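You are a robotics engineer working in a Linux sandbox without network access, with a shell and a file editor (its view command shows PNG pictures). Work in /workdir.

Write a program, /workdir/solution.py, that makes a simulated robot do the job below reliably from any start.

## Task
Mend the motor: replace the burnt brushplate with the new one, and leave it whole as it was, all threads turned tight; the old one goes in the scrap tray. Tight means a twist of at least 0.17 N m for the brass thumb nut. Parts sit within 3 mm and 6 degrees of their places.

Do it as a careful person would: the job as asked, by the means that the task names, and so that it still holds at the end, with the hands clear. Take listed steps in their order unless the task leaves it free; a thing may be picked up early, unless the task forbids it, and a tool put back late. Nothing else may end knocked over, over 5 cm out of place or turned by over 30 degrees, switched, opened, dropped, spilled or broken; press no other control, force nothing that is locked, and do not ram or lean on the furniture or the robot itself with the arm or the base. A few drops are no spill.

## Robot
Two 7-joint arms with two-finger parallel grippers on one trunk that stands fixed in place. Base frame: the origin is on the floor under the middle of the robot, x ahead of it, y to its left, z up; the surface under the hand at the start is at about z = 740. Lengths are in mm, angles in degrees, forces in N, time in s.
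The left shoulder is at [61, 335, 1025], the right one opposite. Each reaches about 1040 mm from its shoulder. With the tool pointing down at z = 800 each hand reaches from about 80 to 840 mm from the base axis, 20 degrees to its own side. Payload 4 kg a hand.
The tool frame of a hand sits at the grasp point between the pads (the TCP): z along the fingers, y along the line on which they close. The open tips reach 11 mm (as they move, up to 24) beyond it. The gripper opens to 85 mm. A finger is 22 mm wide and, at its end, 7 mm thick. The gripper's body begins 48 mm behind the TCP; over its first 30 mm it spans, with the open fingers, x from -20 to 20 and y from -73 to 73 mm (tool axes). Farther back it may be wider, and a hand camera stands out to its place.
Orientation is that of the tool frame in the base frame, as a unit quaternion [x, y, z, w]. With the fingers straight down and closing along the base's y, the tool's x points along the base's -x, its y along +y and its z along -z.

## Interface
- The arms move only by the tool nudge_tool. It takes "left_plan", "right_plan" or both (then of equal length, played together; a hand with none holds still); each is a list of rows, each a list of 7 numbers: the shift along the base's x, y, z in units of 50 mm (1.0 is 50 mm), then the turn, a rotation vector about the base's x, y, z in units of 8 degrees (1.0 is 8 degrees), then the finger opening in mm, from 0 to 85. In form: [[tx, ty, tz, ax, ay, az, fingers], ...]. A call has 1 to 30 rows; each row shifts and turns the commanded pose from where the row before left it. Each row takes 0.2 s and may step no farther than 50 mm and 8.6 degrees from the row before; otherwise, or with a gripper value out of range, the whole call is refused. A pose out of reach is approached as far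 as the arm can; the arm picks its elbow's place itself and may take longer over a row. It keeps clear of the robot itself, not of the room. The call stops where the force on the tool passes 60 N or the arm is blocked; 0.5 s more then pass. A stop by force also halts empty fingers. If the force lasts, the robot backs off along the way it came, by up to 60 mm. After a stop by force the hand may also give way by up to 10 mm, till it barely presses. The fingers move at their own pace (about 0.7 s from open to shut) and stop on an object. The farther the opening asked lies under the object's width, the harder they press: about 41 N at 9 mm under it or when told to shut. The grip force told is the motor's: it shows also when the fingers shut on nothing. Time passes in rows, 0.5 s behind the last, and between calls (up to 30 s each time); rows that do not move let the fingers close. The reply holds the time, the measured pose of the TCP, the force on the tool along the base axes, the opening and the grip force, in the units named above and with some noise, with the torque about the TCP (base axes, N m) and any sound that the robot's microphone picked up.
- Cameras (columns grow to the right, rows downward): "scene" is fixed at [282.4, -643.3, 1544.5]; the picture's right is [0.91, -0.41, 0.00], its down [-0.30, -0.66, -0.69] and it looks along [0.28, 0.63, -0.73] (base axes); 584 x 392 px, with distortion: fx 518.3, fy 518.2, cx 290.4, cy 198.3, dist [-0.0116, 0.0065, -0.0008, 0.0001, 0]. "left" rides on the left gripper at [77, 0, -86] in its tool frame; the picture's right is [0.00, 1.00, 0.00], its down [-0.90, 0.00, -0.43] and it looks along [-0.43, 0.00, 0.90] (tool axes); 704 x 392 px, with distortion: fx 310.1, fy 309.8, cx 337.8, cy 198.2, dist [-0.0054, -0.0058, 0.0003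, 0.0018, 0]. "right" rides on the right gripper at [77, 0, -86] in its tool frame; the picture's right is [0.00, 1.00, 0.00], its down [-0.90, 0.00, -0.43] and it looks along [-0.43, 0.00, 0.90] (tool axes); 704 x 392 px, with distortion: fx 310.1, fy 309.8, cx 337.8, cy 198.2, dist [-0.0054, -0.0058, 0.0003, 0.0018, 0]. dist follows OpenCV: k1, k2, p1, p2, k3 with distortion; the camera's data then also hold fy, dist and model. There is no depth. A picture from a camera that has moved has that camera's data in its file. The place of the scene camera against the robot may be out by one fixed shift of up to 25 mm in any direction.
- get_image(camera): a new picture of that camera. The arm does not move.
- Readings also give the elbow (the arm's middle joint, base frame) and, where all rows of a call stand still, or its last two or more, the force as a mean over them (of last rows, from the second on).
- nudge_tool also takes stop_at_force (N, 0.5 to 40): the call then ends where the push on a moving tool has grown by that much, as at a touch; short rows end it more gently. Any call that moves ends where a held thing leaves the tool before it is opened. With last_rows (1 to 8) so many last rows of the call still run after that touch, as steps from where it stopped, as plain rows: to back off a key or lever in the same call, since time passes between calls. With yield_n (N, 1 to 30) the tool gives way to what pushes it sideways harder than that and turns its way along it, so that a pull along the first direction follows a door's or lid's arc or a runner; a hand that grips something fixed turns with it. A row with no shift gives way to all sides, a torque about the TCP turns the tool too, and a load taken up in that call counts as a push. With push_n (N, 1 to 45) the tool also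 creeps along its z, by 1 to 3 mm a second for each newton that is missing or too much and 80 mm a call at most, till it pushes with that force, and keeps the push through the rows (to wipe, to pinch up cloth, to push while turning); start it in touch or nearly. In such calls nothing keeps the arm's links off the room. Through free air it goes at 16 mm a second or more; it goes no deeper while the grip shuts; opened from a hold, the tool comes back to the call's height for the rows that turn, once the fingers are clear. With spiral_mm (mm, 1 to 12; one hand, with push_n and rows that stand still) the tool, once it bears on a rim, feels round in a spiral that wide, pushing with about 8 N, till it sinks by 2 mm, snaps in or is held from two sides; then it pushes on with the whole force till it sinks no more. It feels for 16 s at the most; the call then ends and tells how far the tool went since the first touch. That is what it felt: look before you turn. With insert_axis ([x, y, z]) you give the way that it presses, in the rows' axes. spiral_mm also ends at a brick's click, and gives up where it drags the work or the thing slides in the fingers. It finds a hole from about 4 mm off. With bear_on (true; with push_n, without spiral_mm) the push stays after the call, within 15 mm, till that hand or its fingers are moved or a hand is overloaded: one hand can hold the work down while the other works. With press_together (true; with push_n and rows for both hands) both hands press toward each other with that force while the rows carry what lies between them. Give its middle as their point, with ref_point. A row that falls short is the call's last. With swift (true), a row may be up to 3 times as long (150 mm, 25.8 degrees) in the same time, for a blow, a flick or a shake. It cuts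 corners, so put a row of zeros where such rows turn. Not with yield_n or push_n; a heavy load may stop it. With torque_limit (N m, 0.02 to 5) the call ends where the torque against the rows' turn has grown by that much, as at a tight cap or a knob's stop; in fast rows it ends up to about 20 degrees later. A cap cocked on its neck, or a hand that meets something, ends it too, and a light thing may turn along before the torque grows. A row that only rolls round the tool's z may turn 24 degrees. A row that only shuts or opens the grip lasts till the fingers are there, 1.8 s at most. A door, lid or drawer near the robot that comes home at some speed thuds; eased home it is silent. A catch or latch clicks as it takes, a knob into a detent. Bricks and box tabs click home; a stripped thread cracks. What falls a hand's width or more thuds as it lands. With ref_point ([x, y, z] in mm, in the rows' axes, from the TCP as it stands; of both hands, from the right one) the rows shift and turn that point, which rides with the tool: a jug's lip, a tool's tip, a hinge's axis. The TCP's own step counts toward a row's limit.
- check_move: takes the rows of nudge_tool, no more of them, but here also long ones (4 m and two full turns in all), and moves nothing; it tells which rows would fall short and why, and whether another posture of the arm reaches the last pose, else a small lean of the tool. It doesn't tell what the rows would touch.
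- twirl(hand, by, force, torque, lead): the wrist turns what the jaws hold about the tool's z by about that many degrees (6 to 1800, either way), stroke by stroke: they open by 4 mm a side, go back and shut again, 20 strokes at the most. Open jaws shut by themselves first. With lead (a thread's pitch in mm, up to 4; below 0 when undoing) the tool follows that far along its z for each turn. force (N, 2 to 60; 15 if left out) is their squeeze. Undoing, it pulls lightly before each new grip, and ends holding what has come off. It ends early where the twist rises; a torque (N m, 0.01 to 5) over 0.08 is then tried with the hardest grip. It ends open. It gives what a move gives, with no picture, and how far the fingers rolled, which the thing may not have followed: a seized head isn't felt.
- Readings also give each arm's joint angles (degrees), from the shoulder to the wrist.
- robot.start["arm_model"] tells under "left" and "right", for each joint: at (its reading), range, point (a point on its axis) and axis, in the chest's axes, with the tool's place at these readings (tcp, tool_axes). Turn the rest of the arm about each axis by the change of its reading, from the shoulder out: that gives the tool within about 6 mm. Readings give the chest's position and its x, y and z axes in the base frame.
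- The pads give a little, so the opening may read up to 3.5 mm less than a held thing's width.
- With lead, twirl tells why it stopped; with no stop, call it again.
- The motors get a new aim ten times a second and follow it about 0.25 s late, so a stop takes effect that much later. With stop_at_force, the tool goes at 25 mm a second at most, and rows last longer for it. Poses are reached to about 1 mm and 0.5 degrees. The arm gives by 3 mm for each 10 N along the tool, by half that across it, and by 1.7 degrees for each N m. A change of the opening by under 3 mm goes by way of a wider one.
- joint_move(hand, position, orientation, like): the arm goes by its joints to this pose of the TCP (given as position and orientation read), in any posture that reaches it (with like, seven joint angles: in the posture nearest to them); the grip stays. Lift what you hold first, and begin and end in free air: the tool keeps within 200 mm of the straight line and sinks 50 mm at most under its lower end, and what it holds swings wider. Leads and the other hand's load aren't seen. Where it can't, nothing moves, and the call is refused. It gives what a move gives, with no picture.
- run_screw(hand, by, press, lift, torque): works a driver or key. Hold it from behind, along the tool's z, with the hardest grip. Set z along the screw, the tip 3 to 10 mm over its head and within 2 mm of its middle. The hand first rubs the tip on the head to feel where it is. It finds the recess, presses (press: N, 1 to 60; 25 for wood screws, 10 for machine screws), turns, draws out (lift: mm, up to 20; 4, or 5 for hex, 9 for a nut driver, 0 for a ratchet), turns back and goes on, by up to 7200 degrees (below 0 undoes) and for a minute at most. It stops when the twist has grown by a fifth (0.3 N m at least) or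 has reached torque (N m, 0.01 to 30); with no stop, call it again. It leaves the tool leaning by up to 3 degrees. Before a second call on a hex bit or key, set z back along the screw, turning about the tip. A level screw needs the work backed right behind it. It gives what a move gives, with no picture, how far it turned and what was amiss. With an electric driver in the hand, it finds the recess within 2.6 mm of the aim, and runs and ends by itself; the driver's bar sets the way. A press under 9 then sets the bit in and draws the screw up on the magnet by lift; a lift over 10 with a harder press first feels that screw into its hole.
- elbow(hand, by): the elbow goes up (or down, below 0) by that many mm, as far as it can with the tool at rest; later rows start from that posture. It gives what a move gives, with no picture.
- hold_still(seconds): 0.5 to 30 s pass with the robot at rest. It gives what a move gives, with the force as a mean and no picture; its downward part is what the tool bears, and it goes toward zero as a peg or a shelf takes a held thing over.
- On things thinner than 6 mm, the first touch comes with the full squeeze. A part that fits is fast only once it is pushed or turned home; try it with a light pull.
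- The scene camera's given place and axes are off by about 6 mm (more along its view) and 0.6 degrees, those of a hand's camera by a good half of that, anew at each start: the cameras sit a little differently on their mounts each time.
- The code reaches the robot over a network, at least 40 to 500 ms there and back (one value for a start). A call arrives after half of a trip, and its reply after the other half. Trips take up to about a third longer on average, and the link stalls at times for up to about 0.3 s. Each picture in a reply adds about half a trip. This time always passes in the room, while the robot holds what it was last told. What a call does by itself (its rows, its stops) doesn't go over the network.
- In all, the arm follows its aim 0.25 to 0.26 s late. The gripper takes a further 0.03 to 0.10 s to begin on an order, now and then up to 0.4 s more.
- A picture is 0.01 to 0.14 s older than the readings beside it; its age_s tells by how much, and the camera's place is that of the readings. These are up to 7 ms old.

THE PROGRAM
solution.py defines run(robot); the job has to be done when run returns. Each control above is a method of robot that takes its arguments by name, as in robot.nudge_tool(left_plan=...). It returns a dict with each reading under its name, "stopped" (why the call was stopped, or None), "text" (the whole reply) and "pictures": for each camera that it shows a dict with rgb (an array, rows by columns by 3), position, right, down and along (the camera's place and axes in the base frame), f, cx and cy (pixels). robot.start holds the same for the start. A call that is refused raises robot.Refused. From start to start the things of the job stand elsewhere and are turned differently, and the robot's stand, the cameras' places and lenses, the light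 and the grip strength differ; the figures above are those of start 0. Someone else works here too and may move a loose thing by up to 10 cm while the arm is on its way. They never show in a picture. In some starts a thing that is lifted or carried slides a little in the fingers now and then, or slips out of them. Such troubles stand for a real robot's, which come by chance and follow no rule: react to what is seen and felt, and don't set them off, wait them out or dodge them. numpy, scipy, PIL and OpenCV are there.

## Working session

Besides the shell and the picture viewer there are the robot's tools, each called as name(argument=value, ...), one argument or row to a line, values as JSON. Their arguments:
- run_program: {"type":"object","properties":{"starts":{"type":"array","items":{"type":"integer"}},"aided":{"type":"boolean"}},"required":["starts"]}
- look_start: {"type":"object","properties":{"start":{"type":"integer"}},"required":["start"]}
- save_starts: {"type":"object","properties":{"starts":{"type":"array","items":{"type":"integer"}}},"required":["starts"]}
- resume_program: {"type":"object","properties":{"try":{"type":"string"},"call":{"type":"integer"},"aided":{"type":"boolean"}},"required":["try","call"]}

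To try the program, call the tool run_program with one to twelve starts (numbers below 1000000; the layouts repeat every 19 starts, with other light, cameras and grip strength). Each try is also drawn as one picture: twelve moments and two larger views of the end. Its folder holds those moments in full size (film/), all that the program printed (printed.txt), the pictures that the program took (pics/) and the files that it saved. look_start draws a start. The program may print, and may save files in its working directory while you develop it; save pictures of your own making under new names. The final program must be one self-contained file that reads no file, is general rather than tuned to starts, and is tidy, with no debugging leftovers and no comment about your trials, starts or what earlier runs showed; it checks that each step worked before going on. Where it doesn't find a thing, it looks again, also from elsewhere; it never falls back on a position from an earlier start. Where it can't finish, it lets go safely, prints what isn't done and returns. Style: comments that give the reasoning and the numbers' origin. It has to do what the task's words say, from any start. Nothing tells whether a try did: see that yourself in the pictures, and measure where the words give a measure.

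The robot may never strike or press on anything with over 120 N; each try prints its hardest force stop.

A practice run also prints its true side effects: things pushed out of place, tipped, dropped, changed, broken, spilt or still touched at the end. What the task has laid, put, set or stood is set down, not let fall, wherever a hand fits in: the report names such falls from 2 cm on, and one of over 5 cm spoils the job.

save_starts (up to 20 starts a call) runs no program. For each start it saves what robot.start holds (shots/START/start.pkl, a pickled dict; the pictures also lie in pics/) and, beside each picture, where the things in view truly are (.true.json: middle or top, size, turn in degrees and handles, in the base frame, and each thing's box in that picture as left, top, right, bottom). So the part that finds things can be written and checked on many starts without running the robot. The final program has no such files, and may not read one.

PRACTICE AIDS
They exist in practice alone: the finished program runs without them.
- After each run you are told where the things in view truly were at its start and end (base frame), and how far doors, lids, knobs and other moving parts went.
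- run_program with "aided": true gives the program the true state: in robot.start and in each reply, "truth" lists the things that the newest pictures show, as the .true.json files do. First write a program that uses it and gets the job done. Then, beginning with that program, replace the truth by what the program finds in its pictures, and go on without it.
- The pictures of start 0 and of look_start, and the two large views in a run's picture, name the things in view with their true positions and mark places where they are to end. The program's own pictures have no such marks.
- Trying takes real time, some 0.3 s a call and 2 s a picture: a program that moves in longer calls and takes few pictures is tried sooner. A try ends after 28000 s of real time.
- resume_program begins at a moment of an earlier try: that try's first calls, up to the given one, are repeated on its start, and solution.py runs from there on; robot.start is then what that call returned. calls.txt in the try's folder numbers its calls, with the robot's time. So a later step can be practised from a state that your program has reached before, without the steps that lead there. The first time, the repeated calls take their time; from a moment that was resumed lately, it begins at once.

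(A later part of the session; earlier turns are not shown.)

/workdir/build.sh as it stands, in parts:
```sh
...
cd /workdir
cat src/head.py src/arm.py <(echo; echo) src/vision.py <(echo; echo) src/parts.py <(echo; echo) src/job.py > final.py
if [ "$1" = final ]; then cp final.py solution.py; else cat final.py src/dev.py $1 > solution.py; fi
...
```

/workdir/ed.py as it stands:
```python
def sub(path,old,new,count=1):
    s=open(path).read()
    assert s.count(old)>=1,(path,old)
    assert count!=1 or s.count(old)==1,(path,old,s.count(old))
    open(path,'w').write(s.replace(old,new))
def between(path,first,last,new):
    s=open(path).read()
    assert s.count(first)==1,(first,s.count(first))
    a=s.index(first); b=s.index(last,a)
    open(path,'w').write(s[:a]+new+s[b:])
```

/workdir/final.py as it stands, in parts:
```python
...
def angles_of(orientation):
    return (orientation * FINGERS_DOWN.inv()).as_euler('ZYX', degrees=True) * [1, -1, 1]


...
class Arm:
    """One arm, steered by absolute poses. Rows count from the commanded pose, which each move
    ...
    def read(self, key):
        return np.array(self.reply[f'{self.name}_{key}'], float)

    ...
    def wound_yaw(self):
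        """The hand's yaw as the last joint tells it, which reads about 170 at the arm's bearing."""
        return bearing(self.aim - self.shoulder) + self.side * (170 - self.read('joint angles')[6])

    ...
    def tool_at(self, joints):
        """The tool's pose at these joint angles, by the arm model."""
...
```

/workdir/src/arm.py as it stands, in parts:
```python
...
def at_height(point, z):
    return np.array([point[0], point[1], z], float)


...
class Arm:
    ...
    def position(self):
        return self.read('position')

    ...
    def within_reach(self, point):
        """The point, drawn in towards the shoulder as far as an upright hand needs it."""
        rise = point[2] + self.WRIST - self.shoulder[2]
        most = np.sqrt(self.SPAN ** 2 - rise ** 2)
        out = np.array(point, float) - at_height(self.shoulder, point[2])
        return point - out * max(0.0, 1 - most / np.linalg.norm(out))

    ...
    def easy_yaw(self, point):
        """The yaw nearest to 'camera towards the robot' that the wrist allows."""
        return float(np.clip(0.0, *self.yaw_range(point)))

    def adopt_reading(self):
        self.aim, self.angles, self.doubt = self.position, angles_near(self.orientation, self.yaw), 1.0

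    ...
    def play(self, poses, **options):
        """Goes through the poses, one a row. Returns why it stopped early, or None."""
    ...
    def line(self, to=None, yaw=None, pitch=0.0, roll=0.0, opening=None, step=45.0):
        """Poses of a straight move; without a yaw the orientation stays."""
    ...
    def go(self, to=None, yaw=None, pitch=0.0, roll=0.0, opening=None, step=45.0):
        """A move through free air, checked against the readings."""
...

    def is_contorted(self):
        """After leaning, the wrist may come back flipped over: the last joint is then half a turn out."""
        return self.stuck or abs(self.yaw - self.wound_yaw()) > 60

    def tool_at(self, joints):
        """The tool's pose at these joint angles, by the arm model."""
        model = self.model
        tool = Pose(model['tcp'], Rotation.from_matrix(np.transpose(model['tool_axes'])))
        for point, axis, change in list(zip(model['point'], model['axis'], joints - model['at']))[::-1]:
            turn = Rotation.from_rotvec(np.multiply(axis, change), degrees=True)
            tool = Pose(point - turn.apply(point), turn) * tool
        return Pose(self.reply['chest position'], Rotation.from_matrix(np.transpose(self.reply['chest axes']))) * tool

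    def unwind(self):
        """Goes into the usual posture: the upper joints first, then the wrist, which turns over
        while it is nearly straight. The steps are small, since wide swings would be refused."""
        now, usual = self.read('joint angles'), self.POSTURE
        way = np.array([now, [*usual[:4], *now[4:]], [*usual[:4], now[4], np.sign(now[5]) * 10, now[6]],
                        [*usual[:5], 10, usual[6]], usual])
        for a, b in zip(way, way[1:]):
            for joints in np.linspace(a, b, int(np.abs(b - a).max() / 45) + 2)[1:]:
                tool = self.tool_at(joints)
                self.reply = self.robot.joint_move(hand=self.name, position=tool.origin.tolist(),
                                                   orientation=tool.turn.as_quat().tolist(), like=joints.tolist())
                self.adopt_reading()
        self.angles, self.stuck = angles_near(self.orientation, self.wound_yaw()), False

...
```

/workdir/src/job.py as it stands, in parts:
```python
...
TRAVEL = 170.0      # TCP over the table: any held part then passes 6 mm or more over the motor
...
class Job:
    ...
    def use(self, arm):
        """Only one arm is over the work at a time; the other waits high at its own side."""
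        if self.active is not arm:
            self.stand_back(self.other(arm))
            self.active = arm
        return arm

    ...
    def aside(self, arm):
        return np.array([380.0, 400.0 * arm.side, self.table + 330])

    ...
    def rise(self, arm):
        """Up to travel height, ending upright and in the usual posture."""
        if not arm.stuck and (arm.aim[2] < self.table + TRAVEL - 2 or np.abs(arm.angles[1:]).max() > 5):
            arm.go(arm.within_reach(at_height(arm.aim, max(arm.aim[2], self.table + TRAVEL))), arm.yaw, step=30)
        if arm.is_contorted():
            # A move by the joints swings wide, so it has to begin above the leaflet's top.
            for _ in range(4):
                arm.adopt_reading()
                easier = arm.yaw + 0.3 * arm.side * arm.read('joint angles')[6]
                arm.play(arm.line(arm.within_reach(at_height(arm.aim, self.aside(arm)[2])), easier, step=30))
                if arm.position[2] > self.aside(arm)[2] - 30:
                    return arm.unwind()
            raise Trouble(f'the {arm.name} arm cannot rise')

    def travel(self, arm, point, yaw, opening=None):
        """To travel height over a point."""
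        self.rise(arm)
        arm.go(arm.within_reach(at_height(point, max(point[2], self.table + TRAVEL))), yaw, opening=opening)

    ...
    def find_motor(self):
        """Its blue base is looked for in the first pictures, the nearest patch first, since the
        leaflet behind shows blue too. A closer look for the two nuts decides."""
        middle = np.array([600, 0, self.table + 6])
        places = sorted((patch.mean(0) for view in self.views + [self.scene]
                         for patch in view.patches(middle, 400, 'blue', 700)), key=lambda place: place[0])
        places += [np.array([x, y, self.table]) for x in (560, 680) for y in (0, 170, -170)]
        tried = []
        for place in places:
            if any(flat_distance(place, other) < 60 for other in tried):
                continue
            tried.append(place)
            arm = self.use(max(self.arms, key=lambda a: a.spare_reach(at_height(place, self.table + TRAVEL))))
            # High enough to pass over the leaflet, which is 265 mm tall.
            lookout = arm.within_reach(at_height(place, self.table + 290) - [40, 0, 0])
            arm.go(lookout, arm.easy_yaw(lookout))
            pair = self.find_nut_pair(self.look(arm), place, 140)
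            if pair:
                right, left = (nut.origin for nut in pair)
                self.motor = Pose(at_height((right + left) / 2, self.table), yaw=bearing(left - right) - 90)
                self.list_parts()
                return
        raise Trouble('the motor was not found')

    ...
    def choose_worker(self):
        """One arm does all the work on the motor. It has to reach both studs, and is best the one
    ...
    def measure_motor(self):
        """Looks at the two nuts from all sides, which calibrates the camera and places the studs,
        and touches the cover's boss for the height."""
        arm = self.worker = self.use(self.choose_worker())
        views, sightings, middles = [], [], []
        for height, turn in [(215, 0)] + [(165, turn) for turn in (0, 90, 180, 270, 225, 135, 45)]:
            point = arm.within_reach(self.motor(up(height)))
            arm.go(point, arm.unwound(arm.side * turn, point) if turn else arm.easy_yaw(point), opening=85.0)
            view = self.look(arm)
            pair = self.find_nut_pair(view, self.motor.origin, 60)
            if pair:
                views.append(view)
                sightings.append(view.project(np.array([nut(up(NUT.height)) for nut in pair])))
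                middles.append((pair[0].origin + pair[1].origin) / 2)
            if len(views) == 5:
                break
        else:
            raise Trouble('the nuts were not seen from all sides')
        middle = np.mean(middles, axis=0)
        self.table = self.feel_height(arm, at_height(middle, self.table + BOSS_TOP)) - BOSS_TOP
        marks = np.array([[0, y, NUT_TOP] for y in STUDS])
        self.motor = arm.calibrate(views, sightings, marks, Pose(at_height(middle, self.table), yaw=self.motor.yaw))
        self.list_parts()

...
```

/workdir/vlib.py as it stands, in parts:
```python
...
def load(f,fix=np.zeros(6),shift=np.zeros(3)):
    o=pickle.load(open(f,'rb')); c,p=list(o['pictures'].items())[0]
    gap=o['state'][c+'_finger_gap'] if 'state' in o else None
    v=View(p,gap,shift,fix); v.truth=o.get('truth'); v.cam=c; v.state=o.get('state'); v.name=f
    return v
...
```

```bash
cd /workdir && cat src/parts.py; cat src/dev.py; cat src/exp4.py; cat ed.py
```

```text
# -------------------------------------------------------------------------- parts
# Sizes were measured in the hand camera's pictures and by touch. Each part's own frame is
# as it sits in the motor: the studs on y, the plate's red block on -x.

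STUDS = (-38.0, 38.0)
BOSS_TOP, NUT_TOP = 110.6, 123.0        # over the table
PITCH, THREAD = 1.0, 6.0                # a nut has six turns to go


def rectangle(direction, inner, outer, half_width, z):
    out, side = heading(direction), half_width * heading(direction + 90)
    corners = [r * out + s * side + up(z) for r, s in ((inner, -1), (outer, -1), (outer, 1), (inner, 1))]
    return list(zip(corners, corners[1:] + corners[:1]))


def ring_points(radius, z):
    return np.array([radius * heading(a) + up(z) for a in range(0, 360, 15)])


NUT = Shape([(0, 0, 7.0, 1.2, 15), (0, 0, 12.2, 15, 26)], [(0, 0, 3.18, 26), (0, 0, 3.18, 0)])
COVER = Shape([(0, 0, 50.45, 0, 24.7), (0, 0, 17.7, 24.7, 38.6)], [(0, y, 3.5, 24.7) for y in STUDS])
DISC = Shape([(0, 0, 31, 0, 1.4), (0, 0, 9.9, 1.4, 10)], [(0, 0, 5.8, 10)])
PLATE = Shape([(0, 0, 44.2, 0, 3.0)], [(0, 0, 15, 3.0)] + [(0, y, 3.4, 3.0) for y in STUDS],
              [line for a in (45, 135, 225, 315) for line in rectangle(a, 17.9, 33.7, 5.95, 15.2)]
              + rectangle(180, 31.9, 41.7, 7.75, 12.1))
BODY = Shape([(0, 0, 50, 0, 72)])


class Part:
    """What all loose parts share. The class attributes of each kind are:
    rim (radius and height of its plainest circle), face (points of its main colour), tints,
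    width (between the pads), opening (to get round it), hold (TCP over its underside),
    grips (yaws of the hand against its own), seat (its underside over the table, in the
    motor), entry (how far over its seat it meets the studs or the shaft), yaw_slack (0 if
    it is round) and least_support (the share of its edges that a true find shows)."""

    def __init__(self, name, pose, home=None):
        self.name, self.pose, self.home = name, pose, home
        self.held = None        # its pose in the tool frame while it is held
        self.lost = False       # if so, its pose is only where to begin looking
        self.fell = False       # it slipped out, and has not been set down since

    @property
    def clearance(self):
        """How far the open hand draws back from the grip to be 6 mm clear of it."""
        return self.shape.height + tip_reach(self.opening) + 6 - self.hold

    def coloured(self, view, pose):
        colours = view.colours(pose(self.face))
        return len(colours) >= 8 and np.any([has_tint(colours, tint) for tint in self.tints], axis=0).mean() > 0.45

    def guesses(self, view, origin):
        """Poses at this place, with the yaws that the picture suggests."""
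        return [Pose(origin, yaw=self.pose.yaw)]

    def settle(self, view, guess, others):
        """Fits a guess that rests on its level. A camera may be off by 10 mm along its view, so
        the height is left free, and then put right along the line of sight."""
        pose, support = view.fit(self.shape, guess, [3, 3, 2, 0, 0, 10 if guess.tilt else self.yaw_slack], others)
        sunk, ray = guess.origin[2] - pose.origin[2], pose(up(self.rim[1])) - view.eye
        return pose.nudged([*ray * sunk / ray[2], 0, 0, 0]), support - 0.01 * abs(sunk)

    def search(self, view, near, span, others=()):
        """(pose, support) of each such part that rests on the level of `near`, within `span` of it."""
        radius, z = self.rim
        finds = []
        for centre in view.circles(near + up(z), span, radius):
            if not self.coloured(view, Pose(centre - up(z))):
                continue
            level = best_fit(self.settle(view, guess, others) for guess in self.guesses(view, centre - up(z)))
            # It may lean on something, but only a clearly better fit tells so.
            pose, support = view.fit(self.shape, level[0], [3, 3, 3, 8, 8, self.yaw_slack], others, (7, 5, 3, 2, 2))
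            finds.append((pose, support - 0.1) if pose.tilt > 4 and support - 0.1 > level[1] else level)
        return [found for found in finds if found[1] >= self.least_support]

    def seated(self, view):
        """Its home pose if the picture shows it sitting there, else None."""
        pose, support = view.fit(self.shape, self.home, [2, 2, 3, 0, 0, 0], reaches=(3, 2, 2))
        shift = pose.origin - self.home.origin
        sits = support > 0.45 and np.hypot(*shift[:2]) < 2.0 and abs(shift[2]) < 2.0
        return self.home if sits and self.coloured(view, self.home) else None

    def is_home(self):
        askew = self.yaw_slack and abs(wrap(self.pose.yaw - self.home.yaw)) > 6
        return np.linalg.norm(self.pose.origin - self.home.origin) < 2.5 and self.pose.tilt < 4 and not askew


class Nut(Part):
    shape, rim, face, tints = NUT, (12.25, 26), ring_points(8, 26), ('brass', 'glare')
    width, opening, hold, grips = 24.5, 38.0, 36.0, range(0, 360, 30)
    seat, entry, yaw_slack, least_support = 97.0, 10.0, 0, 0.5
    head = up(20.5)     # the middle of its knurled head
    # How it can come to rest after a fall, as tilt and height of its origin: on the edges of
    # both shank and head, on the head's side, or upside down.
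    fallen = ((70.5, 6.6), (90.0, 12.2), (180.0, 26.0))

    def fit_fallen(self, view, patch, others):
        """The fallen pose for a brass patch. Its edges are dull, so its silhouette counts as much."""
        middle = patch.mean(0)
        around, _, shown = view.plan(middle, 40)
        around, ray = around[shown], view.eye - middle

        def covered(pose, points):
            return points[NUT.hides(pose.inverse()(points), pose.inverse()(view.eye), margin=0.0)]

        def overlap(pose):
            both = len(covered(pose, patch))
            return both / (len(covered(pose, around)) + len(patch) - both)

        guesses = []
        for tilt, z in self.fallen:
            for yaw in range(0, 360, 12 if tilt < 180 else 360):
                turn = Rotation.from_euler('ZY', [yaw, tilt], degrees=True)
                pose = Pose(at_height(middle + ray * 11 / ray[2] - turn.apply(up(17)), middle[2] + z), turn)
                guesses.append(Pose(pose.origin + middle - np.vstack([covered(pose, around), middle]).mean(0), turn))
        fits = [self.settle(view, guess, others) for guess in sorted(guesses, key=overlap)[-5:]]
        return best_fit((pose, (support + overlap(pose)) / 2) for pose, support in fits)

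    def search(self, view, near, span, others=()):
        # Streaks of glare, up to 8 mm wide, cross a lying nut.
        patches = view.patches(near, span + 40, 'brass', 250, cell=1.0, bridge=9)
        fallen = [self.fit_fallen(view, patch, others) for patch in patches if np.ptp(patch, axis=0).max() < 70]
        return super().search(view, near, span, others) + [found for found in fallen if found[1] > 0.55]

    @property
    def raised(self):
        return self.pose.origin[2] - self.home.origin[2]

    def put_on_stud(self, raised):
        self.pose = Pose(self.home(up(np.clip(raised, 0, THREAD))))

    def on_stud(self):
        return flat_distance(self.pose.origin, self.home.origin) < 4 and self.raised < THREAD + 2 and self.pose.tilt < 10


class Cover(Part):
    shape, rim, face, tints = COVER, (50.45, 24.7), ring_points(30, 24.7), ('grey',)
    # Held by the boss, the fingers square to the studs: both holes then stay in view.
    width, opening, hold, grips = 36.0, 54.0, 49.0, (-90, 90)
    seat, entry, yaw_slack, least_support = 72.0, 14.0, 4, 0.45

    def guesses(self, view, origin):
        """The two holes are the darkest places on their circle."""
        yaws = self.pose.yaw + np.arange(-90, 90, 1.5)
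        holes = np.array([[origin + y * heading(a + 90) + up(24.7) for y in STUDS] for a in yaws])
        pixels = view.project(holes)
        dark = np.where(view.shows(pixels), sample(view.colour, pixels).mean(-1), 0.8).sum(1)
        return [Pose(origin, yaw=yaws[cv2.blur(dark[:, None], (1, 3)).argmin()])]


class Disc(Part):
    shape, rim, face, tints = DISC, (31.0, 1.4), ring_points(22, 1.4), ('cream',)
    width, opening, hold, grips = 20.0, 36.0, 26.5, (-90, 90)
    seat, entry, yaw_slack, least_support = 90.0, 17.0, 0, 0.5


class Plate(Part):
    shape, rim, face, tints = PLATE, (44.2, 3.0), ring_points(40.5, 3.0), ('orange',)
    # Held by the outer faces of two opposite brush holders.
    width, opening, hold, grips = 68.0, 80.0, 21.2, (-135, -45, 45, 135)
    seat, entry, yaw_slack, least_support = 75.0, 32.0, 5, 0.45

    def guesses(self, view, origin):
        """The red block is the reddest place on its circle."""
        yaws = np.arange(0, 360, 3.0)
        block = np.array([[origin - 36 * heading(a + b) + up(12) for b in (-9, -3, 3, 9)] for a in yaws])
        red, green, blue = np.moveaxis(sample(view.colour, view.project(block)), -1, 0)
        redness = np.minimum(red / np.maximum(green, 0.02), 2.6) * (blue > 0.7 * green)
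        return [Pose(origin, yaw=yaws[redness.sum(1).argmax()] + turn) for turn in (-5, 0, 5)]

    def marked(self, view, pose):
        """Whether the red block shows where this pose has it."""
        return has_tint(view.colours(pose(ring_points(2.5, 12) - [36, 0, 0])), 'pink').sum() > 12

    def seated(self, view):
        return super().seated(view) if self.marked(view, self.home) else None


class BurntPlate(Plate):
    """Black on the black motor, it shows there by little but its red block."""
    tints, least_support = ('black',), 0.25

    def search(self, view, near, span, others=()):
        return [(pose, support) for pose, support in super().search(view, near, span, others)
                if support > 0.7 or self.marked(view, pose)]

    def seated(self, view):
        ways = (self.home * Pose([0, 0, 0], yaw=turn) for turn in (0, 180))
        return next((way for way in ways if self.coloured(view, way) and self.marked(view, way)), None)


# ======================= practice harness (not part of the final program)
import pickle, sys, functools, traceback
np.set_printoptions(suppress=True, precision=1, linewidth=200)
LOG = open('log.txt', 'w', buffering=1)
DEV = dict(job=None, n=0, calls=0, t=0, truth=None, depth=0, last=None)
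def log(*a): print(f"[{DEV['calls']:3} {DEV['t']:6.1f}]", ' ' * DEV['depth'], *a, file=LOG)
KEY = {'nut': 13, 'cover': 19.5, 'disc': 5, 'new': 7.5, 'burnt': 7.5}
def truth_of(part, pose):
    key = [k for k in KEY if k in part.name][0]
    c = [t for t in DEV['truth'] or [] if key in t['name'] and 'centre' in t]
    if not c or pose is None: return f'{part.name}: est {None if pose is None else pose.origin} {pose and round(pose.yaw, 1)} {pose and round(pose.tilt, 1)} truth {[(t["centre"], t["yaw"], t["tilt"]) for t in c]}'
    mid = pose(up(KEY[key])); t = min(c, key=lambda t: np.linalg.norm(mid - t['centre']))
    return f"{part.name}: err {mid - t['centre']} yaw {0 if key in ('nut',) else wrap(pose.yaw - t['yaw'] - 90):.1f} tilt {pose.tilt:.1f} | true {t['centre']} {t['yaw']} {t['tilt']}"
class Spy:
    def __init__(s, robot): s.r = robot; s.start = robot.start; s.Refused = robot.Refused; s.state = robot.start
    def __getattr__(s, name):
        def call(**k):
            DEV['calls'] += 1
            o = getattr(s.r, name)(**k)
            job = DEV['job']
            if name == 'get_image':
                arm = [a for a in job.arms if a.name == k['camera']]
                DEV['truth'] = o.get('truth'); DEV['n'] += 1
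                p = dict(o['pictures'][k['camera']]); p['png'] = cv2.imencode('.png', p.pop('rgb'))[1]
                fr = [f.name for f in traceback.extract_stack() if f.name not in ('look', 'call', 'wrapped', '<lambda>', '<genexpr>')]
                pickle.dump(dict(pictures={k['camera']: p}, truth=o.get('truth'), state={a: b for a, b in arm[0].reply.items() if a not in ('pictures', 'truth', 'arm_model')},
                                 fix=arm[0].mount_fix, shift=np.mean(arm[0].shifts, 0), table=job.table, motor=job.motor and (job.motor.origin, job.motor.yaw),
                                 tray=job.tray and (job.tray.origin, job.tray.yaw),
                                 parts=[(q.name, q.pose and (q.pose.origin, q.pose.turn.as_quat()), q.held and (q.held.origin, q.held.turn.as_quat())) for q in job.parts]),
                            open(f"p{DEV['calls']:03}_{fr[-1]}.pkl", 'wb'))
                log('picture', fr[-1])
            elif name != 'check_move':
                DEV['t'] = o['time']; h = 'left' if 'left_plan' in k or k.get('hand') == 'left' else 'right'
                arm = job.arms[h == 'right']
                if name == 'joint_move': log(o['text'].replace(chr(10), ' | ')[:600])
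                goal = arm.aim + 50 * np.array(k[h + '_plan'])[:, :3].sum(0) if h + '_plan' in k else arm.aim
                e = angles_of(Rotation.from_quat(o[h + '_orientation']))
                extra = [l for l in o['text'].split('\n') if not l.startswith(('left_', 'right_', 'chest', 'time', 'left joints', 'right joints'))]
                log(name[:5], h[0], len(k.get(h + '_plan', [])), {a: b for a, b in k.items() if 'plan' not in a} or '', np.array(o[h + '_position']), 'd', np.array(o[h + '_position']) - goal, e, 'F', o[h + '_wrist_force'], 'T', o[h + '_ft_torque'], 'gap', o[h + '_finger_gap'], o[h + '_grip_force'], 'J7', np.round(o[h + '_joint angles'][3:]), *[x.split('; the comm')[0] for x in extra])
            return o
        return call
def trace(name, after=None):
    f = getattr(Job, name)
    @functools.wraps(f)
    def wrapped(self, *a, **k):
        part = [x for x in a if isinstance(x, Part)]
        log('>', name, *[x.name for x in part]); DEV['depth'] += 1
        try:
            r = f(self, *a, **k)
        except Exception as t:
            if DEV['last'] is not t: log('TROUBLE', t if isinstance(t, Trouble) else traceback.format_exc())
            DEV['last'] = t
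            raise
        finally:
            DEV['depth'] -= 1
        if after: log('<', name, after(self, a, part[0] if part else None, r))
        return r
    setattr(Job, name, wrapped)
for n in 'grip lift take set_down thread undo screw_on run_down tighten free_hand let_go release scrap install remove note_way_round find_missing stand_back'.split(): trace(n)
for n in ('take_aslant','stand_up'):
    if hasattr(Job, n): trace(n)
trace('find_motor', lambda j, a, p, r: (j.motor.origin, j.motor.yaw))
trace('measure_motor', lambda j, a, p, r: (np.round(j.motor.origin, 2).tolist(), round(j.motor.yaw, 2), np.round(j.worker.mount_fix, 2).tolist(), j.worker.name))
trace('calibrate_on', lambda j, a, p, r: (np.round(a[0].mount_fix, 2).tolist(), truth_of(p, p.pose)))
trace('list_parts', lambda j, a, p, r: (j.new.pose.origin, j.new.lost, j.tray and j.tray.origin))
for n in ('confirm', 'hunt'): trace(n, lambda j, a, p, r: truth_of(p, p.pose))
trace('measure_hold', lambda j, a, p, r: f"held {p.held.origin} {angles_of(p.held.turn)} " + truth_of(p, a[0].carried(p)))
trace('feel_height', lambda j, a, p, r: round(r - a[1][2], 2))
trace('lean_over', lambda j, a, p, r: (a[1:], r, round(j.cramp(j.nuts[0], a[1], a[2:]), 1)))
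trace('check_tray', lambda j, a, p, r: (j.tray.origin, [t.get('top') for t in DEV['truth'] or [] if 'tray' in t['name']]))
def audit(job):
    """With the aid: how much farther each nut turns under the hardest twist."""
    def yaw(nut):
        job.worker.look()
        t = min((t for t in DEV['truth'] if 'nut' in t['name']), key=lambda t: flat_distance(t['centre'], nut.home.origin))
        return t['yaw']
    for nut in job.nuts:
        if not nut.is_home(): continue
        job.grip_on_stud(nut, sum(job.stroke_ends(nut)) / 2 + 60)
        a = yaw(nut); job.worker.twirl(90, 1.0); b = yaw(nut)
        job.release(job.worker, nut, nut.home)
        print('AUDIT', nut.name, 'turned on by', wrap(a - b))
    job.stand_back(job.worker)
def run(robot):
    job = DEV['job'] = Job(Spy(robot)); job.run()
    print('calls', DEV['calls'], 'pictures', DEV['n'], 'time', DEV['t'])
    if robot.start.get('truth') and job.worker:
        try: audit(job)
        except Exception as e: print('audit failed', e)


def run(robot):
    job = DEV['job'] = Job(Spy(robot))
    job.find_motor()
    for arm in job.arms:
        job.use(arm)
        point = arm.within_reach(job.motor.origin + [-90, 50 * arm.side, 330])
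        job.travel(arm, point, arm.easy_yaw(point))
        arm.stuck = True; job.rise(arm)
        print(arm.name, 'usual', arm.position, arm.angles, arm.read('joint angles'))
        u = arm.POSTURE
        for joints in ([*u[:5], 50, u[6]], [*u[:5], 10, u[6]], [*u[:4], 70, 0, 80], [*u[:4], 150, -10, 0], [*u[:4], 150, -50, 0], [*u[:4], 160, -89, -20]):
            joints = np.array(joints, float); tool = arm.tool_at(joints)
            arm.reply = job.robot.joint_move(hand=arm.name, position=tool.origin.tolist(), orientation=tool.turn.as_quat().tolist(), like=joints.tolist())
            arm.adopt_reading()
        print('flipped', arm.position, arm.angles, arm.read('joint angles'))
        arm.go(point, 0.0)
        arm.go(point - up(150), 0.0)
        print('low', arm.position, arm.angles, arm.read('joint angles'), arm.is_contorted())
        t = DEV['t']; job.rise(arm)
        print('unwound', round(DEV['t'] - t), arm.position, arm.angles, arm.read('joint angles'), arm.is_contorted())
        job.travel(arm, point, arm.easy_yaw(point))
        print('back', arm.position, arm.angles, arm.read('joint angles'), arm.is_contorted())
def sub(path,old,new,count=1):
    s=open(path).read()
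    assert s.count(old)>=1,(path,old)
    assert count!=1 or s.count(old)==1,(path,old,s.count(old))
    open(path,'w').write(s.replace(old,new))
def between(path,first,last,new):
    s=open(path).read()
    assert s.count(first)==1,(first,s.count(first))
    a=s.index(first); b=s.index(last,a)
    open(path,'w').write(s[:a]+new+s[b:])
```

```bash
cd /workdir && cat > t34.py <<'EOF'
import pickle, glob, numpy as np, importlib.util, sys
spec = importlib.util.spec_from_file_location('f', 'final.py'); f = importlib.util.module_from_spec(spec); spec.loader.exec_module(f)
np.set_printoptions(suppress=True, precision=0, linewidth=200)
class R: pass
for n in sorted(int(p.split('/')[1]) for p in glob.glob('shots/*/start.pkl')):
    r = R(); r.start = pickle.load(open(f'shots/{n}/start.pkl','rb'))
    for name in ('left','right'):
        a = f.Arm(r, name)
        j = a.read('joint angles')
        print(n, name, j, a.position, 'elbow', a.read('elbow'), round(a.yaw), round(a.wound_yaw()), '<<<<' if j[1] < 0 else '')
        if j[1] < 0:
            u = np.array(a.POSTURE, float)
            for k in np.linspace(0,1,9):
                jj = j + k*(u-j); t = a.tool_at(jj)
                print('     ', jj, t.origin, f.angles_of(t.turn))
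EOF
python3 t34.py
```

```text
0 left [ 14.  21. -25.  70.   9.  90. 142.] [ 449.  101. 1113.] elbow [ 202.  297. 1421.] 0 -3 
0 right [-15.  14. -48.  79.  11.  91. 148.] [ 418. -191. 1133.] elbow [ 156. -362. 1434.] 0 0 
1 left [ -5.  16. -37.  87.  10.  80. 147.] [ 426.  173. 1071.] elbow [ 167.  346. 1430.] 0 -1 
1 right [-16.  29. -51.  79.  22.  83. 145.] [ 502. -207. 1048.] elbow [ 248. -392. 1395.] 0 -9 
2 left [-11.   6. -30.  90.   3.  84. 161.] [ 394.  238. 1103.] elbow [ 100.  347. 1443.] 0 -8 
2 right [  1.  32. -38.  72.  19.  82. 143.] [ 526. -137. 1033.] elbow [ 281. -331. 1386.] 0 -4 
3 left [ 12.  21. -27.  76.   9.  85. 142.] [ 448.  104. 1083.] elbow [ 207.  304. 1416.] 0 -2 
3 right [  29.   30.   56.   81.  -24.   82. -153.] [ 529. -370. 1035.] elbow [ 251. -232. 1386.] -360 -327 
4 left [-36.  27. -70.  82.  26.  89. 148.] [ 468.  276. 1088.] elbow [ 208.  448. 1404.] 0 14 
4 right [ -1.  21. -42.  81.  14.  83. 140.] [ 440. -133. 1074.] elbow [ 206. -340. 1420.] 0 -2 
5 left [ 13.  21. -25.  79.   9.  82. 142.] [ 447.  105. 1065.] elbow [ 204.  302. 1417.] 0 -3 
5 right [-18.  18. -56.  82.  15.  88. 143.] [ 422. -182. 1109.] elbow [ 178. -380. 1428.] 0 -4 
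6 left [-20.  22. -62.  88.  20.  82. 137.] [ 426.  174. 1066.] elbow [ 202.  392. 1415.] 0 9 
6 right [-34.  33. -72.  87.  31.  83. 141.] [ 477. -261. 1038.] elbow [ 238. -464. 1380.] 0 -19 
7 left [  8.  16. -25.  76.   7.  89. 148.] [ 436.  147. 1118.] elbow [ 171.  320. 1431.] 0 -4 
7 right [-35.  40. -78.  81.  39.  90. 139.] [ 508. -280. 1044.] elbow [ 270. -487. 1355.] 0 -24 
8 left [  7.  18. -29.  79.   9.  84. 144.] [ 440.  132. 1086.] elbow [ 190.  317. 1425.] 0 -2 
8 right [-24.  30. -63.  79.  27.  86. 143.] [ 492. -230. 1065.] elbow [ 246. -426. 1392.] 0 -13 
9 left [ -8.  10. -32.  88.   5.  84. 156.] [ 408.  211. 1097.] elbow [ 126.  346. 1441.] 0 -5 
9 right [-17.  18. -53.  87.  14.  83. 144.] [ 422. -183. 1079.] elbow [ 172. -373. 1426.] 0 -4 
10 left [  43.   24.   68.   86.  -22.   84. -155.] [ 483.  341. 1064.] elbow [ 197.  212. 1407.] 360 326 
10 right [ 38.  11.  -1.  78.   0.  92. 141.] [ 366.  -85. 1137.] elbow [ 125. -286. 1437.] 0 11 
11 left [-19.  21. -62.  80.  18.  90. 139.] [ 426.  174. 1112.] elbow [ 194.  384. 1419.] 0 7 
11 right [-17.  15. -50.  84.  12.  86. 147.] [ 419. -190. 1102.] elbow [ 159. -369. 1434.] 0 -1 
12 left [ 13.  19. -25.  74.   8.  88. 144.] [ 445.  115. 1103.] elbow [ 197.  306. 1421.] 0 -4 
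12 right [-40.  34. -83.  83.  34.  91. 140.] [ 467. -278. 1078.] elbow [ 230. -487. 1375.] 0 -23 
13 left [  2.  15. -29.  85.   7.  81. 148.] [ 430.  164. 1076.] elbow [ 166.  332. 1429.] 0 -3 
13 right [ -5.  15. -38.  77.   9.  91. 148.] [ 427. -171. 1130.] elbow [ 166. -345. 1430.] 0 2 
14 left [ -7.  17. -43.  78.  11.  90. 145.] [ 428.  167. 1123.] elbow [ 176.  352. 1430.] 0 0 
14 right [-20.  29. -54.  84.  24.  79. 145.] [ 494. -225. 1029.] elbow [ 246. -406. 1393.] 0 -11 
15 left [  2.   8. -18.  88.   2.  85. 160.] [ 405.  218. 1107.] elbow [ 114.  332. 1442.] 0 -8 
15 right [ 11.  20. -29.  70.  10.  93. 143.] [ 446. -113. 1127.] elbow [ 200. -307. 1422.] 0 2 
16 left [-17.  22. -61.  82.  20.  86. 137.] [ 430.  164. 1089.] elbow [ 204.  383. 1416.] 0 9 
16 right [-19.  14. -52.  80.  12.  91. 148.] [ 416. -197. 1130.] elbow [ 155. -372. 1432.] 0 -1 
17 left [ -2.  16. -35.  84.   9.  83. 146.] [ 430.  162. 1083.] elbow [ 177.  342. 1426.] 0 -2 
17 right [  0.  18. -37.  74.  11.  92. 144.] [ 436. -146. 1126.] elbow [ 185. -334. 1428.] 0 1 
18 left [  6.  14. -25.  75.   6.  92. 150.] [ 430.  162. 1133.] elbow [ 162.  323. 1433.] 0 -5 
18 right [-47.  23. -89.  87.  23.  92. 139.] [ 392. -241. 1120.] elbow [ 161. -453. 1415.] 0 -15 
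60 left [ -3.  18. -40.  82.  12.  84. 143.] [ 434.  151. 1087.] elbow [ 186.  345. 1427.] 0 1 
60 right [122. -31.  71.  91.  29.  99. 131.] [ 378. -263. 1132.] elbow [ 182. -501. 1389.] 0 -27 <<<<
      [122. -31.  71.  91.  29.  99. 131.] [ 377. -263. 1132.] [-0.  0.  0.]
      [109. -25.  59.  89.  26.  98. 132.] [ 363. -258. 1175.] [-1.  7.  1.]
      [ 95. -20.  47.  88.  23.  96. 134.] [ 349. -242. 1204.] [-1. 12.  1.]
      [ 82. -15.  35.  87.  20.  95. 136.] [ 340. -218. 1217.] [-0. 15. -1.]
      [ 68.  -9.  23.  85.  17.  94. 138.] [ 338. -191. 1215.] [ 1. 16. -3.]
      [ 55.  -4.  11.  84.  14.  93. 140.] [ 344. -164. 1200.] [ 2. 14. -5.]
      [ 41.   1.  -1.  83.  11.  92. 141.] [ 355. -141. 1175.] [ 3. 10. -6.]
      [ 28.   7. -13.  81.   8.  90. 143.] [ 370. -124. 1147.] [ 4.  5. -4.]
      [ 14.  12. -25.  80.   5.  89. 145.] [ 385. -113. 1123.] [4. 0. 0.]
61 left [134. -49.  83.  88.  49.  96. 133.] [ 496.  321. 1035.] elbow [ 285.  549. 1305.] 0 35 <<<<
      [134. -49.  83.  88.  49.  96. 133.] [ 495.  321. 1035.] [ 0. -0. -0.]
      [119. -42.  70.  87.  44.  96. 135.] [ 472.  338. 1128.] [ 4.  9. -5.]
      [104. -34.  56.  86.  38.  95. 136.] [ 435.  333. 1202.] [ 6. 18. -6.]
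      [ 89. -26.  43.  85.  33.  94. 138.] [ 399.  305. 1249.] [ 5. 23. -5.]
      [ 74. -19.  29.  84.  27.  93. 139.] [ 374.  260. 1265.] [ 2. 26. -1.]
      [ 59. -11.  16.  83.  22.  92. 141.] [ 364.  211. 1251.] [-1. 24.  4.]
      [ 44.  -3.   2.  82.  16.  91. 142.] [ 368.  168. 1214.] [-3. 18.  6.]
      [ 29.   4. -11.  81.  11.  90. 144.] [ 377.  135. 1167.] [-4. 10.  5.]
      [ 14.  12. -25.  80.   5.  89. 145.] [ 385.  114. 1123.] [-4.  0. -0.]
61 right [ 10.  24. -31.  83.  12.  77. 138.] [ 449.  -98. 1032.] elbow [ 224. -305. 1413.] 0 0 
66 left [-10.  19. -48.  83.  14.  84. 142.] [ 430.  163. 1084.] elbow [ 184.  358. 1427.] 0 3 
66 right [-16.  18. -54.  82.  14.  87. 143.] [ 424. -177. 1101.] elbow [ 177. -372. 1426.] 0 -4 
67 left [126. -26.  80.  88.  25.  96. 136.] [ 391.  242. 1137.] elbow [ 174.  467. 1405.] 0 19 <<<<
      [126. -26.  80.  88.  25.  96. 136.] [ 391.  242. 1137.] [ 0.  0. -0.]
      [112. -21.  67.  87.  23.  96. 137.] [ 378.  237. 1176.] [ 1.  6. -2.]
      [ 98. -16.  53.  86.  20.  95. 138.] [ 365.  224. 1203.] [ 1. 11. -1.]
      [ 84. -11.  40.  85.  18.  94. 139.] [ 355.  203. 1214.] [-0. 14.  1.]
      [ 70.  -7.  27.  84.  15.  93. 140.] [ 352.  179. 1211.] [-1. 15.  3.]
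      [ 56.  -2.  14.  83.  13.  92. 141.] [ 356.  156. 1195.] [-3. 13.  5.]
      [ 42.   3.   1.  82.  10.  91. 143.] [ 364.  136. 1171.] [-3. 10.  5.]
      [ 28.   7. -12.  81.   8.  90. 144.] [ 375.  122. 1145.] [-4.  5.  4.]
      [ 14.  12. -25.  80.   5.  89. 145.] [ 385.  113. 1123.] [-4.  0. -0.]
67 right [ 21.  22. -18.  67.   7.  92. 142.] [ 452.  -82. 1118.] elbow [ 208. -280. 1418.] 0 5 
68 left [ -5.  15. -39.  78.   9.  90. 148.] [ 426.  172. 1122.] elbow [ 164.  348. 1432.] 0 -1 
68 right [-10.  15. -43.  79.  10.  90. 148.] [ 423. -181. 1122.] elbow [ 159. -353. 1432.] 0 1 
69 left [-16.  24. -60.  87.  21.  81. 134.] [ 432.  156. 1056.] elbow [ 219.  383. 1411.] 0 10 
69 right [-32.  22. -75.  82.  21.  92. 138.] [ 412. -204. 1120.] elbow [ 182. -416. 1421.] 0 -11 
70 left [ -3.  32. -42.  74.  21.  82. 143.] [ 521.  153. 1033.] elbow [ 278.  352. 1386.] 0 6 
70 right [-13.  30. -50.  78.  22.  82. 144.] [ 507. -196. 1040.] elbow [ 260. -386. 1392.] 0 -9 
71 left [  8.  19. -30.  73.  10.  90. 143.] [ 443.  122. 1112.] elbow [ 196.  319. 1423.] 0 -2 
71 right [-25.  18. -61.  90.  16.  82. 142.] [ 416. -197. 1072.] elbow [ 172. -392. 1424.] 0 -6 
72 left [-32.  24. -78.  83.  23.  92. 136.] [ 414.  201. 1117.] elbow [ 193.  425. 1413.] 0 14 
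72 right [ -5.  31. -44.  75.  21.  82. 143.] [ 518. -164. 1037.] elbow [ 274. -356. 1388.] 0 -7 
73 left [  9.  15. -22.  74.   6.  92. 150.] [ 433.  155. 1137.] elbow [ 166.  320. 1435.] 0 -5 
73 right [-14.  15. -48.  79.  11.  91. 147.] [ 421. -185. 1128.] elbow [ 163. -361. 1434.] 0 0 
74 left [ -1.  14. -29.  89.   7.  79. 151.] [ 423.  181. 1064.] elbow [ 157.  337. 1432.] 0 -4 
74 right [ -5.  15. -38.  76.   9.  92. 148.] [ 426. -174. 1135.] elbow [ 162. -348. 1435.] 0 2 
75 left [  5.  16. -29.  74.   8.  91. 147.] [ 435.  150. 1129.] elbow [ 174.  326. 1431.] 0 -3 
75 right [-34.  21. -73.  90.  20.  84. 140.] [ 408. -211. 1083.] elbow [ 173. -416. 1422.] 0 -11 
76 left [  6.  21. -34.  81.  12.  81. 140.] [ 444.  118. 1061.] elbow [ 208.  321. 1419.] 0 0 
76 right [-43.  30. -80.  81.  30.  93. 145.] [ 458. -292. 1104.] elbow [ 203. -475. 1391.] 0 -19 
77 left [ -1.  12. -29.  80.   6.  89. 153.] [ 420.  188. 1124.] elbow [ 144.  340. 1435.] 0 -5 
77 right [-30.  16. -64.  85.  15.  88. 146.] [ 409. -210. 1113.] elbow [ 154. -393. 1429.] 0 -5 
78 left [-28.  20. -47.  90.  15.  76. 159.] [ 461.  288. 1040.] elbow [ 176.  397. 1421.] 0 4 
78 right [ -4.  16. -39.  78.  10.  89. 146.] [ 430. -162. 1114.] elbow [ 173. -345. 1430.] 0 1 
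79 left [ 14.  22. -25.  78.   9.  82. 141.] [ 449.   97. 1064.] elbow [ 213.  296. 1417.] 0 -3 
79 right [-51.  22. -92.  88.  23.  93. 140.] [ 385. -252. 1125.] elbow [ 146. -457. 1415.] 0 -16 
80 left [  56.   21.   73.   85.  -20.   89. -163.] [ 458.  292. 1100.] elbow [ 154.  209. 1417.] 360 327 
80 right [  2.  22. -38.  83.  14.  80. 139.] [ 443. -123. 1052.] elbow [ 213. -332. 1419.] 0 -2 
81 left [  5.  20. -33.  82.  11.  81. 141.] [ 442.  124. 1061.] elbow [ 205.  320. 1420.] 0 0 
81 right [-40.  29. -75.  83.  28.  89. 146.] [ 464. -283. 1082.] elbow [ 209. -467. 1395.] 0 -17 
82 left [-14.  28. -48.  80.  21.  80. 147.] [ 502.  208. 1039.] elbow [ 246.  384. 1398.] 0 7 
82 right [-33.  33. -71.  88.  31.  81. 140.] [ 479. -257. 1028.] elbow [ 241. -460. 1380.] 0 -19 
83 left [  8.  16. -24.  84.   6.  81. 148.] [ 435.  148. 1073.] elbow [ 175.  319. 1429.] 0 -4 
83 right [-37.  34. -81.  80.  33.  93. 140.] [ 473. -268. 1088.] elbow [ 238. -476. 1375.] 0 -21 
```

```bash
cd /workdir && ls runs | tail -30; ls runs/023* | head -20; cat t30.py; du -sh runs
```

```text
023_start38
023_start39
023_start40
023_start41
023_start42
023_start43
024_start44
024_start45
024_start46
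024_start47
024_start48
024_start49
024_start50
024_start51
024_start52
024_start53
024_start54
024_start55
025_start47
025_start49
025_start56
025_start57
025_start58
025_start59
025_start60
025_start61
025_start62
025_start63
025_start64
025_start65
runs/023_start32:
calls.txt
film
film.png
log.txt
p003_find_motor.pkl
p006_measure_motor.pkl
p008_measure_motor.pkl
p010_measure_motor.pkl
p012_measure_motor.pkl
p014_measure_motor.pkl
p050_measure_hold.pkl
p058_park.pkl
p090_measure_hold.pkl
p098_park.pkl
p102_sight.pkl
p111_measure_hold.pkl
p119_park.pkl
p123_sight.pkl
p132_measure_hold.pkl
from vlib import *
import glob
for f in sorted(glob.glob(sys.argv[1])):
    o=pickle.load(open(f,'rb')); c=list(o['pictures'])[0]; s=o['state']; p=np.array(s[c+'_position']); a=angles_of(Rotation.from_quat(s[c+'_orientation']))
    side=1 if c=='left' else -1; b=bearing(p-[60,335*side,0]); J=np.array(s[c+'_joint angles'])
    print(f[9:],c[0],p.round(),a.round(),'J',J.round(),'dev',round(wrap(J[6]-170+side*(a[0]-b))),np.round(s[c+'_elbow']))
2.4G	runs
```

```bash
cd /workdir && cat > t35.py <<'EOF'
import pickle, glob, numpy as np
np.set_printoptions(suppress=True, precision=0, linewidth=200)
for d in sorted(glob.glob('runs/02[345]_*')):
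    J=[]
    for f in sorted(glob.glob(d+'/p*.pkl')):
        o=pickle.load(open(f,'rb')); c=list(o['pictures'])[0]; J.append(o['state'][c+'_joint angles'])
    if J:
        J=np.array(J); print(d, len(J), 'J1',J[:,0].min().round(),J[:,0].max().round(),'J2',J[:,1].min().round(),J[:,1].max().round(),'J3',J[:,2].min().round(),J[:,2].max().round(),'J6',J[:,5].min().round(),J[:,5].max().round())
EOF
python3 t35.py; df -h /workdir | tail -1
```

```text
runs/023_start32 34 J1 -28.0 42.0 J2 35.0 73.0 J3 -89.0 24.0 J6 62.0 98.0
runs/023_start33 34 J1 -32.0 33.0 J2 33.0 63.0 J3 -73.0 5.0 J6 44.0 85.0
runs/023_start34 36 J1 -21.0 48.0 J2 30.0 67.0 J3 -75.0 20.0 J6 49.0 99.0
runs/023_start35 34 J1 -21.0 37.0 J2 43.0 72.0 J3 -65.0 -16.0 J6 50.0 107.0
runs/023_start36 41 J1 -18.0 62.0 J2 18.0 57.0 J3 -46.0 60.0 J6 28.0 90.0
runs/023_start37 34 J1 -23.0 32.0 J2 37.0 69.0 J3 -76.0 9.0 J6 47.0 93.0
runs/023_start38 34 J1 -30.0 26.0 J2 50.0 72.0 J3 -81.0 1.0 J6 63.0 97.0
runs/023_start39 37 J1 -20.0 41.0 J2 39.0 72.0 J3 -73.0 15.0 J6 56.0 94.0
runs/023_start40 42 J1 -3.0 58.0 J2 22.0 64.0 J3 -44.0 64.0 J6 31.0 92.0
runs/023_start41 35 J1 -34.0 37.0 J2 36.0 72.0 J3 -85.0 -1.0 J6 46.0 97.0
runs/023_start42 63 J1 2.0 66.0 J2 22.0 58.0 J3 -54.0 76.0 J6 38.0 97.0
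runs/023_start43 35 J1 -27.0 38.0 J2 44.0 69.0 J3 -77.0 20.0 J6 54.0 98.0
runs/024_start44 35 J1 -22.0 34.0 J2 36.0 68.0 J3 -79.0 2.0 J6 49.0 94.0
runs/024_start45 40 J1 -33.0 31.0 J2 21.0 69.0 J3 -75.0 32.0 J6 31.0 92.0
runs/024_start46 35 J1 -20.0 21.0 J2 44.0 72.0 J3 -76.0 -20.0 J6 55.0 102.0
runs/024_start47 43 J1 -16.0 49.0 J2 39.0 72.0 J3 -74.0 -0.0 J6 50.0 98.0
runs/024_start48 34 J1 -17.0 71.0 J2 18.0 58.0 J3 -75.0 80.0 J6 34.0 90.0
runs/024_start49 39 J1 -4.0 66.0 J2 16.0 63.0 J3 -38.0 86.0 J6 26.0 93.0
runs/024_start50 36 J1 -23.0 41.0 J2 38.0 75.0 J3 -71.0 6.0 J6 44.0 93.0
runs/024_start51 43 J1 -13.0 48.0 J2 36.0 75.0 J3 -80.0 21.0 J6 44.0 97.0
runs/024_start52 35 J1 -28.0 42.0 J2 31.0 69.0 J3 -85.0 21.0 J6 53.0 90.0
runs/024_start53 34 J1 -11.0 53.0 J2 30.0 67.0 J3 -72.0 34.0 J6 47.0 100.0
runs/024_start54 34 J1 -20.0 38.0 J2 42.0 68.0 J3 -75.0 5.0 J6 49.0 102.0
runs/024_start55 42 J1 -24.0 55.0 J2 10.0 61.0 J3 -60.0 55.0 J6 43.0 88.0
runs/025_start47 46 J1 -16.0 50.0 J2 33.0 73.0 J3 -74.0 1.0 J6 43.0 96.0
runs/025_start49 41 J1 -3.0 72.0 J2 14.0 59.0 J3 -38.0 54.0 J6 25.0 87.0
runs/025_start56 36 J1 -23.0 33.0 J2 37.0 69.0 J3 -77.0 10.0 J6 48.0 91.0
runs/025_start57 38 J1 -30.0 30.0 J2 50.0 73.0 J3 -82.0 -3.0 J6 62.0 98.0
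runs/025_start58 35 J1 -18.0 42.0 J2 33.0 71.0 J3 -85.0 5.0 J6 44.0 99.0
runs/025_start59 45 J1 4.0 58.0 J2 24.0 61.0 J3 -25.0 65.0 J6 34.0 90.0
runs/025_start61 41 J1 5.0 175.0 J2 -71.0 65.0 J3 -26.0 108.0 J6 38.0 102.0
runs/025_start62 34 J1 -29.0 38.0 J2 47.0 70.0 J3 -76.0 0.0 J6 53.0 96.0
runs/025_start63 40 J1 -25.0 32.0 J2 23.0 70.0 J3 -76.0 0.0 J6 47.0 89.0
runs/025_start64 40 J1 -34.0 34.0 J2 22.0 70.0 J3 -73.0 26.0 J6 32.0 93.0
runs/025_start65 34 J1 -20.0 21.0 J2 46.0 71.0 J3 -71.0 -18.0 J6 61.0 101.0
/dev/vda        252G  3.9G   78G   5% /
```

```bash
cd /workdir && cp -r src src_025 && python3 - <<'EOF'
from ed import *
between('src/arm.py', "    def is_contorted(self):", "    def tool_at(self, joints):",
'''    def is_contorted(self):
        """With the shoulder turned over backwards, the first joint runs into its end on the way
        inwards. After leaning, the wrist may come back flipped: the last joint is then half a turn out."""
        first, second = self.read('joint angles')[:2]
        return self.stuck or abs(first) > 100 or second < -5 or abs(self.yaw - self.wound_yaw()) > 60

''')
between('src/arm.py', "    def unwind(self):", "        for a, b in zip(way, way[1:]):",
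'''    def unwind(self):
        """Goes into the usual posture. A flipped wrist follows the upper joints, and turns over
        while it is nearly straight. The steps are small, since wide swings would be refused."""
        now, usual = self.read('joint angles'), self.POSTURE
        turn_over = [[*usual[:4], *now[4:]], [*usual[:4], now[4], -10, now[6]], [*usual[:5], 10, usual[6]]]
        way = np.array([now, *(turn_over if now[5] < 0 else []), usual])
''')
between('src/job.py', "            for _ in range(4):\n                arm.adopt_reading()\n                easier", "                if arm.position[2] > self.aside(arm)[2] - 30:",
'''            for number in range(4):
                arm.adopt_reading()
                # If it does not get straight up, it has more freedom out at its own side.
                outwards = number and arm.aim[2] > self.table + TRAVEL - 10
                goal = self.aside(arm) if outwards else at_height(arm.aim, self.aside(arm)[2])
                easier = arm.yaw + 0.3 * arm.side * arm.read('joint angles')[6]
                arm.play(arm.line(arm.within_reach(goal), easier, step=30))
''')
sub('src/job.py', "            arm.go(lookout, arm.easy_yaw(lookout))\n", "            self.travel(arm, lookout, arm.easy_yaw(lookout), 85.0)\n")
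sub('src/job.py', """        arm = self.worker = self.use(self.choose_worker())
        views, sightings, middles = [], [], []
""", """        arm = self.worker = self.use(self.choose_worker())
        self.rise(arm)
        views, sightings, middles = [], [], []
""")
EOF
./build.sh; sed -n '/def rise/,/def travel/p' src/job.py
```

```text
1675 solution.py
    def rise(self, arm):
        """Up to travel height, ending upright and in the usual posture."""
        if not arm.stuck and (arm.aim[2] < self.table + TRAVEL - 2 or np.abs(arm.angles[1:]).max() > 5):
            arm.go(arm.within_reach(at_height(arm.aim, max(arm.aim[2], self.table + TRAVEL))), arm.yaw, step=30)
        if arm.is_contorted():
            # A move by the joints swings wide, so it has to begin above the leaflet's top.
            for number in range(4):
                arm.adopt_reading()
                # If it does not get straight up, it has more freedom out at its own side.
                outwards = number and arm.aim[2] > self.table + TRAVEL - 10
                goal = self.aside(arm) if outwards else at_height(arm.aim, self.aside(arm)[2])
                easier = arm.yaw + 0.3 * arm.side * arm.read('joint angles')[6]
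                arm.play(arm.line(arm.within_reach(goal), easier, step=30))
                if arm.position[2] > self.aside(arm)[2] - 30:
                    return arm.unwind()
            raise Trouble(f'the {arm.name} arm cannot rise')

    def travel(self, arm, point, yaw, opening=None):
```

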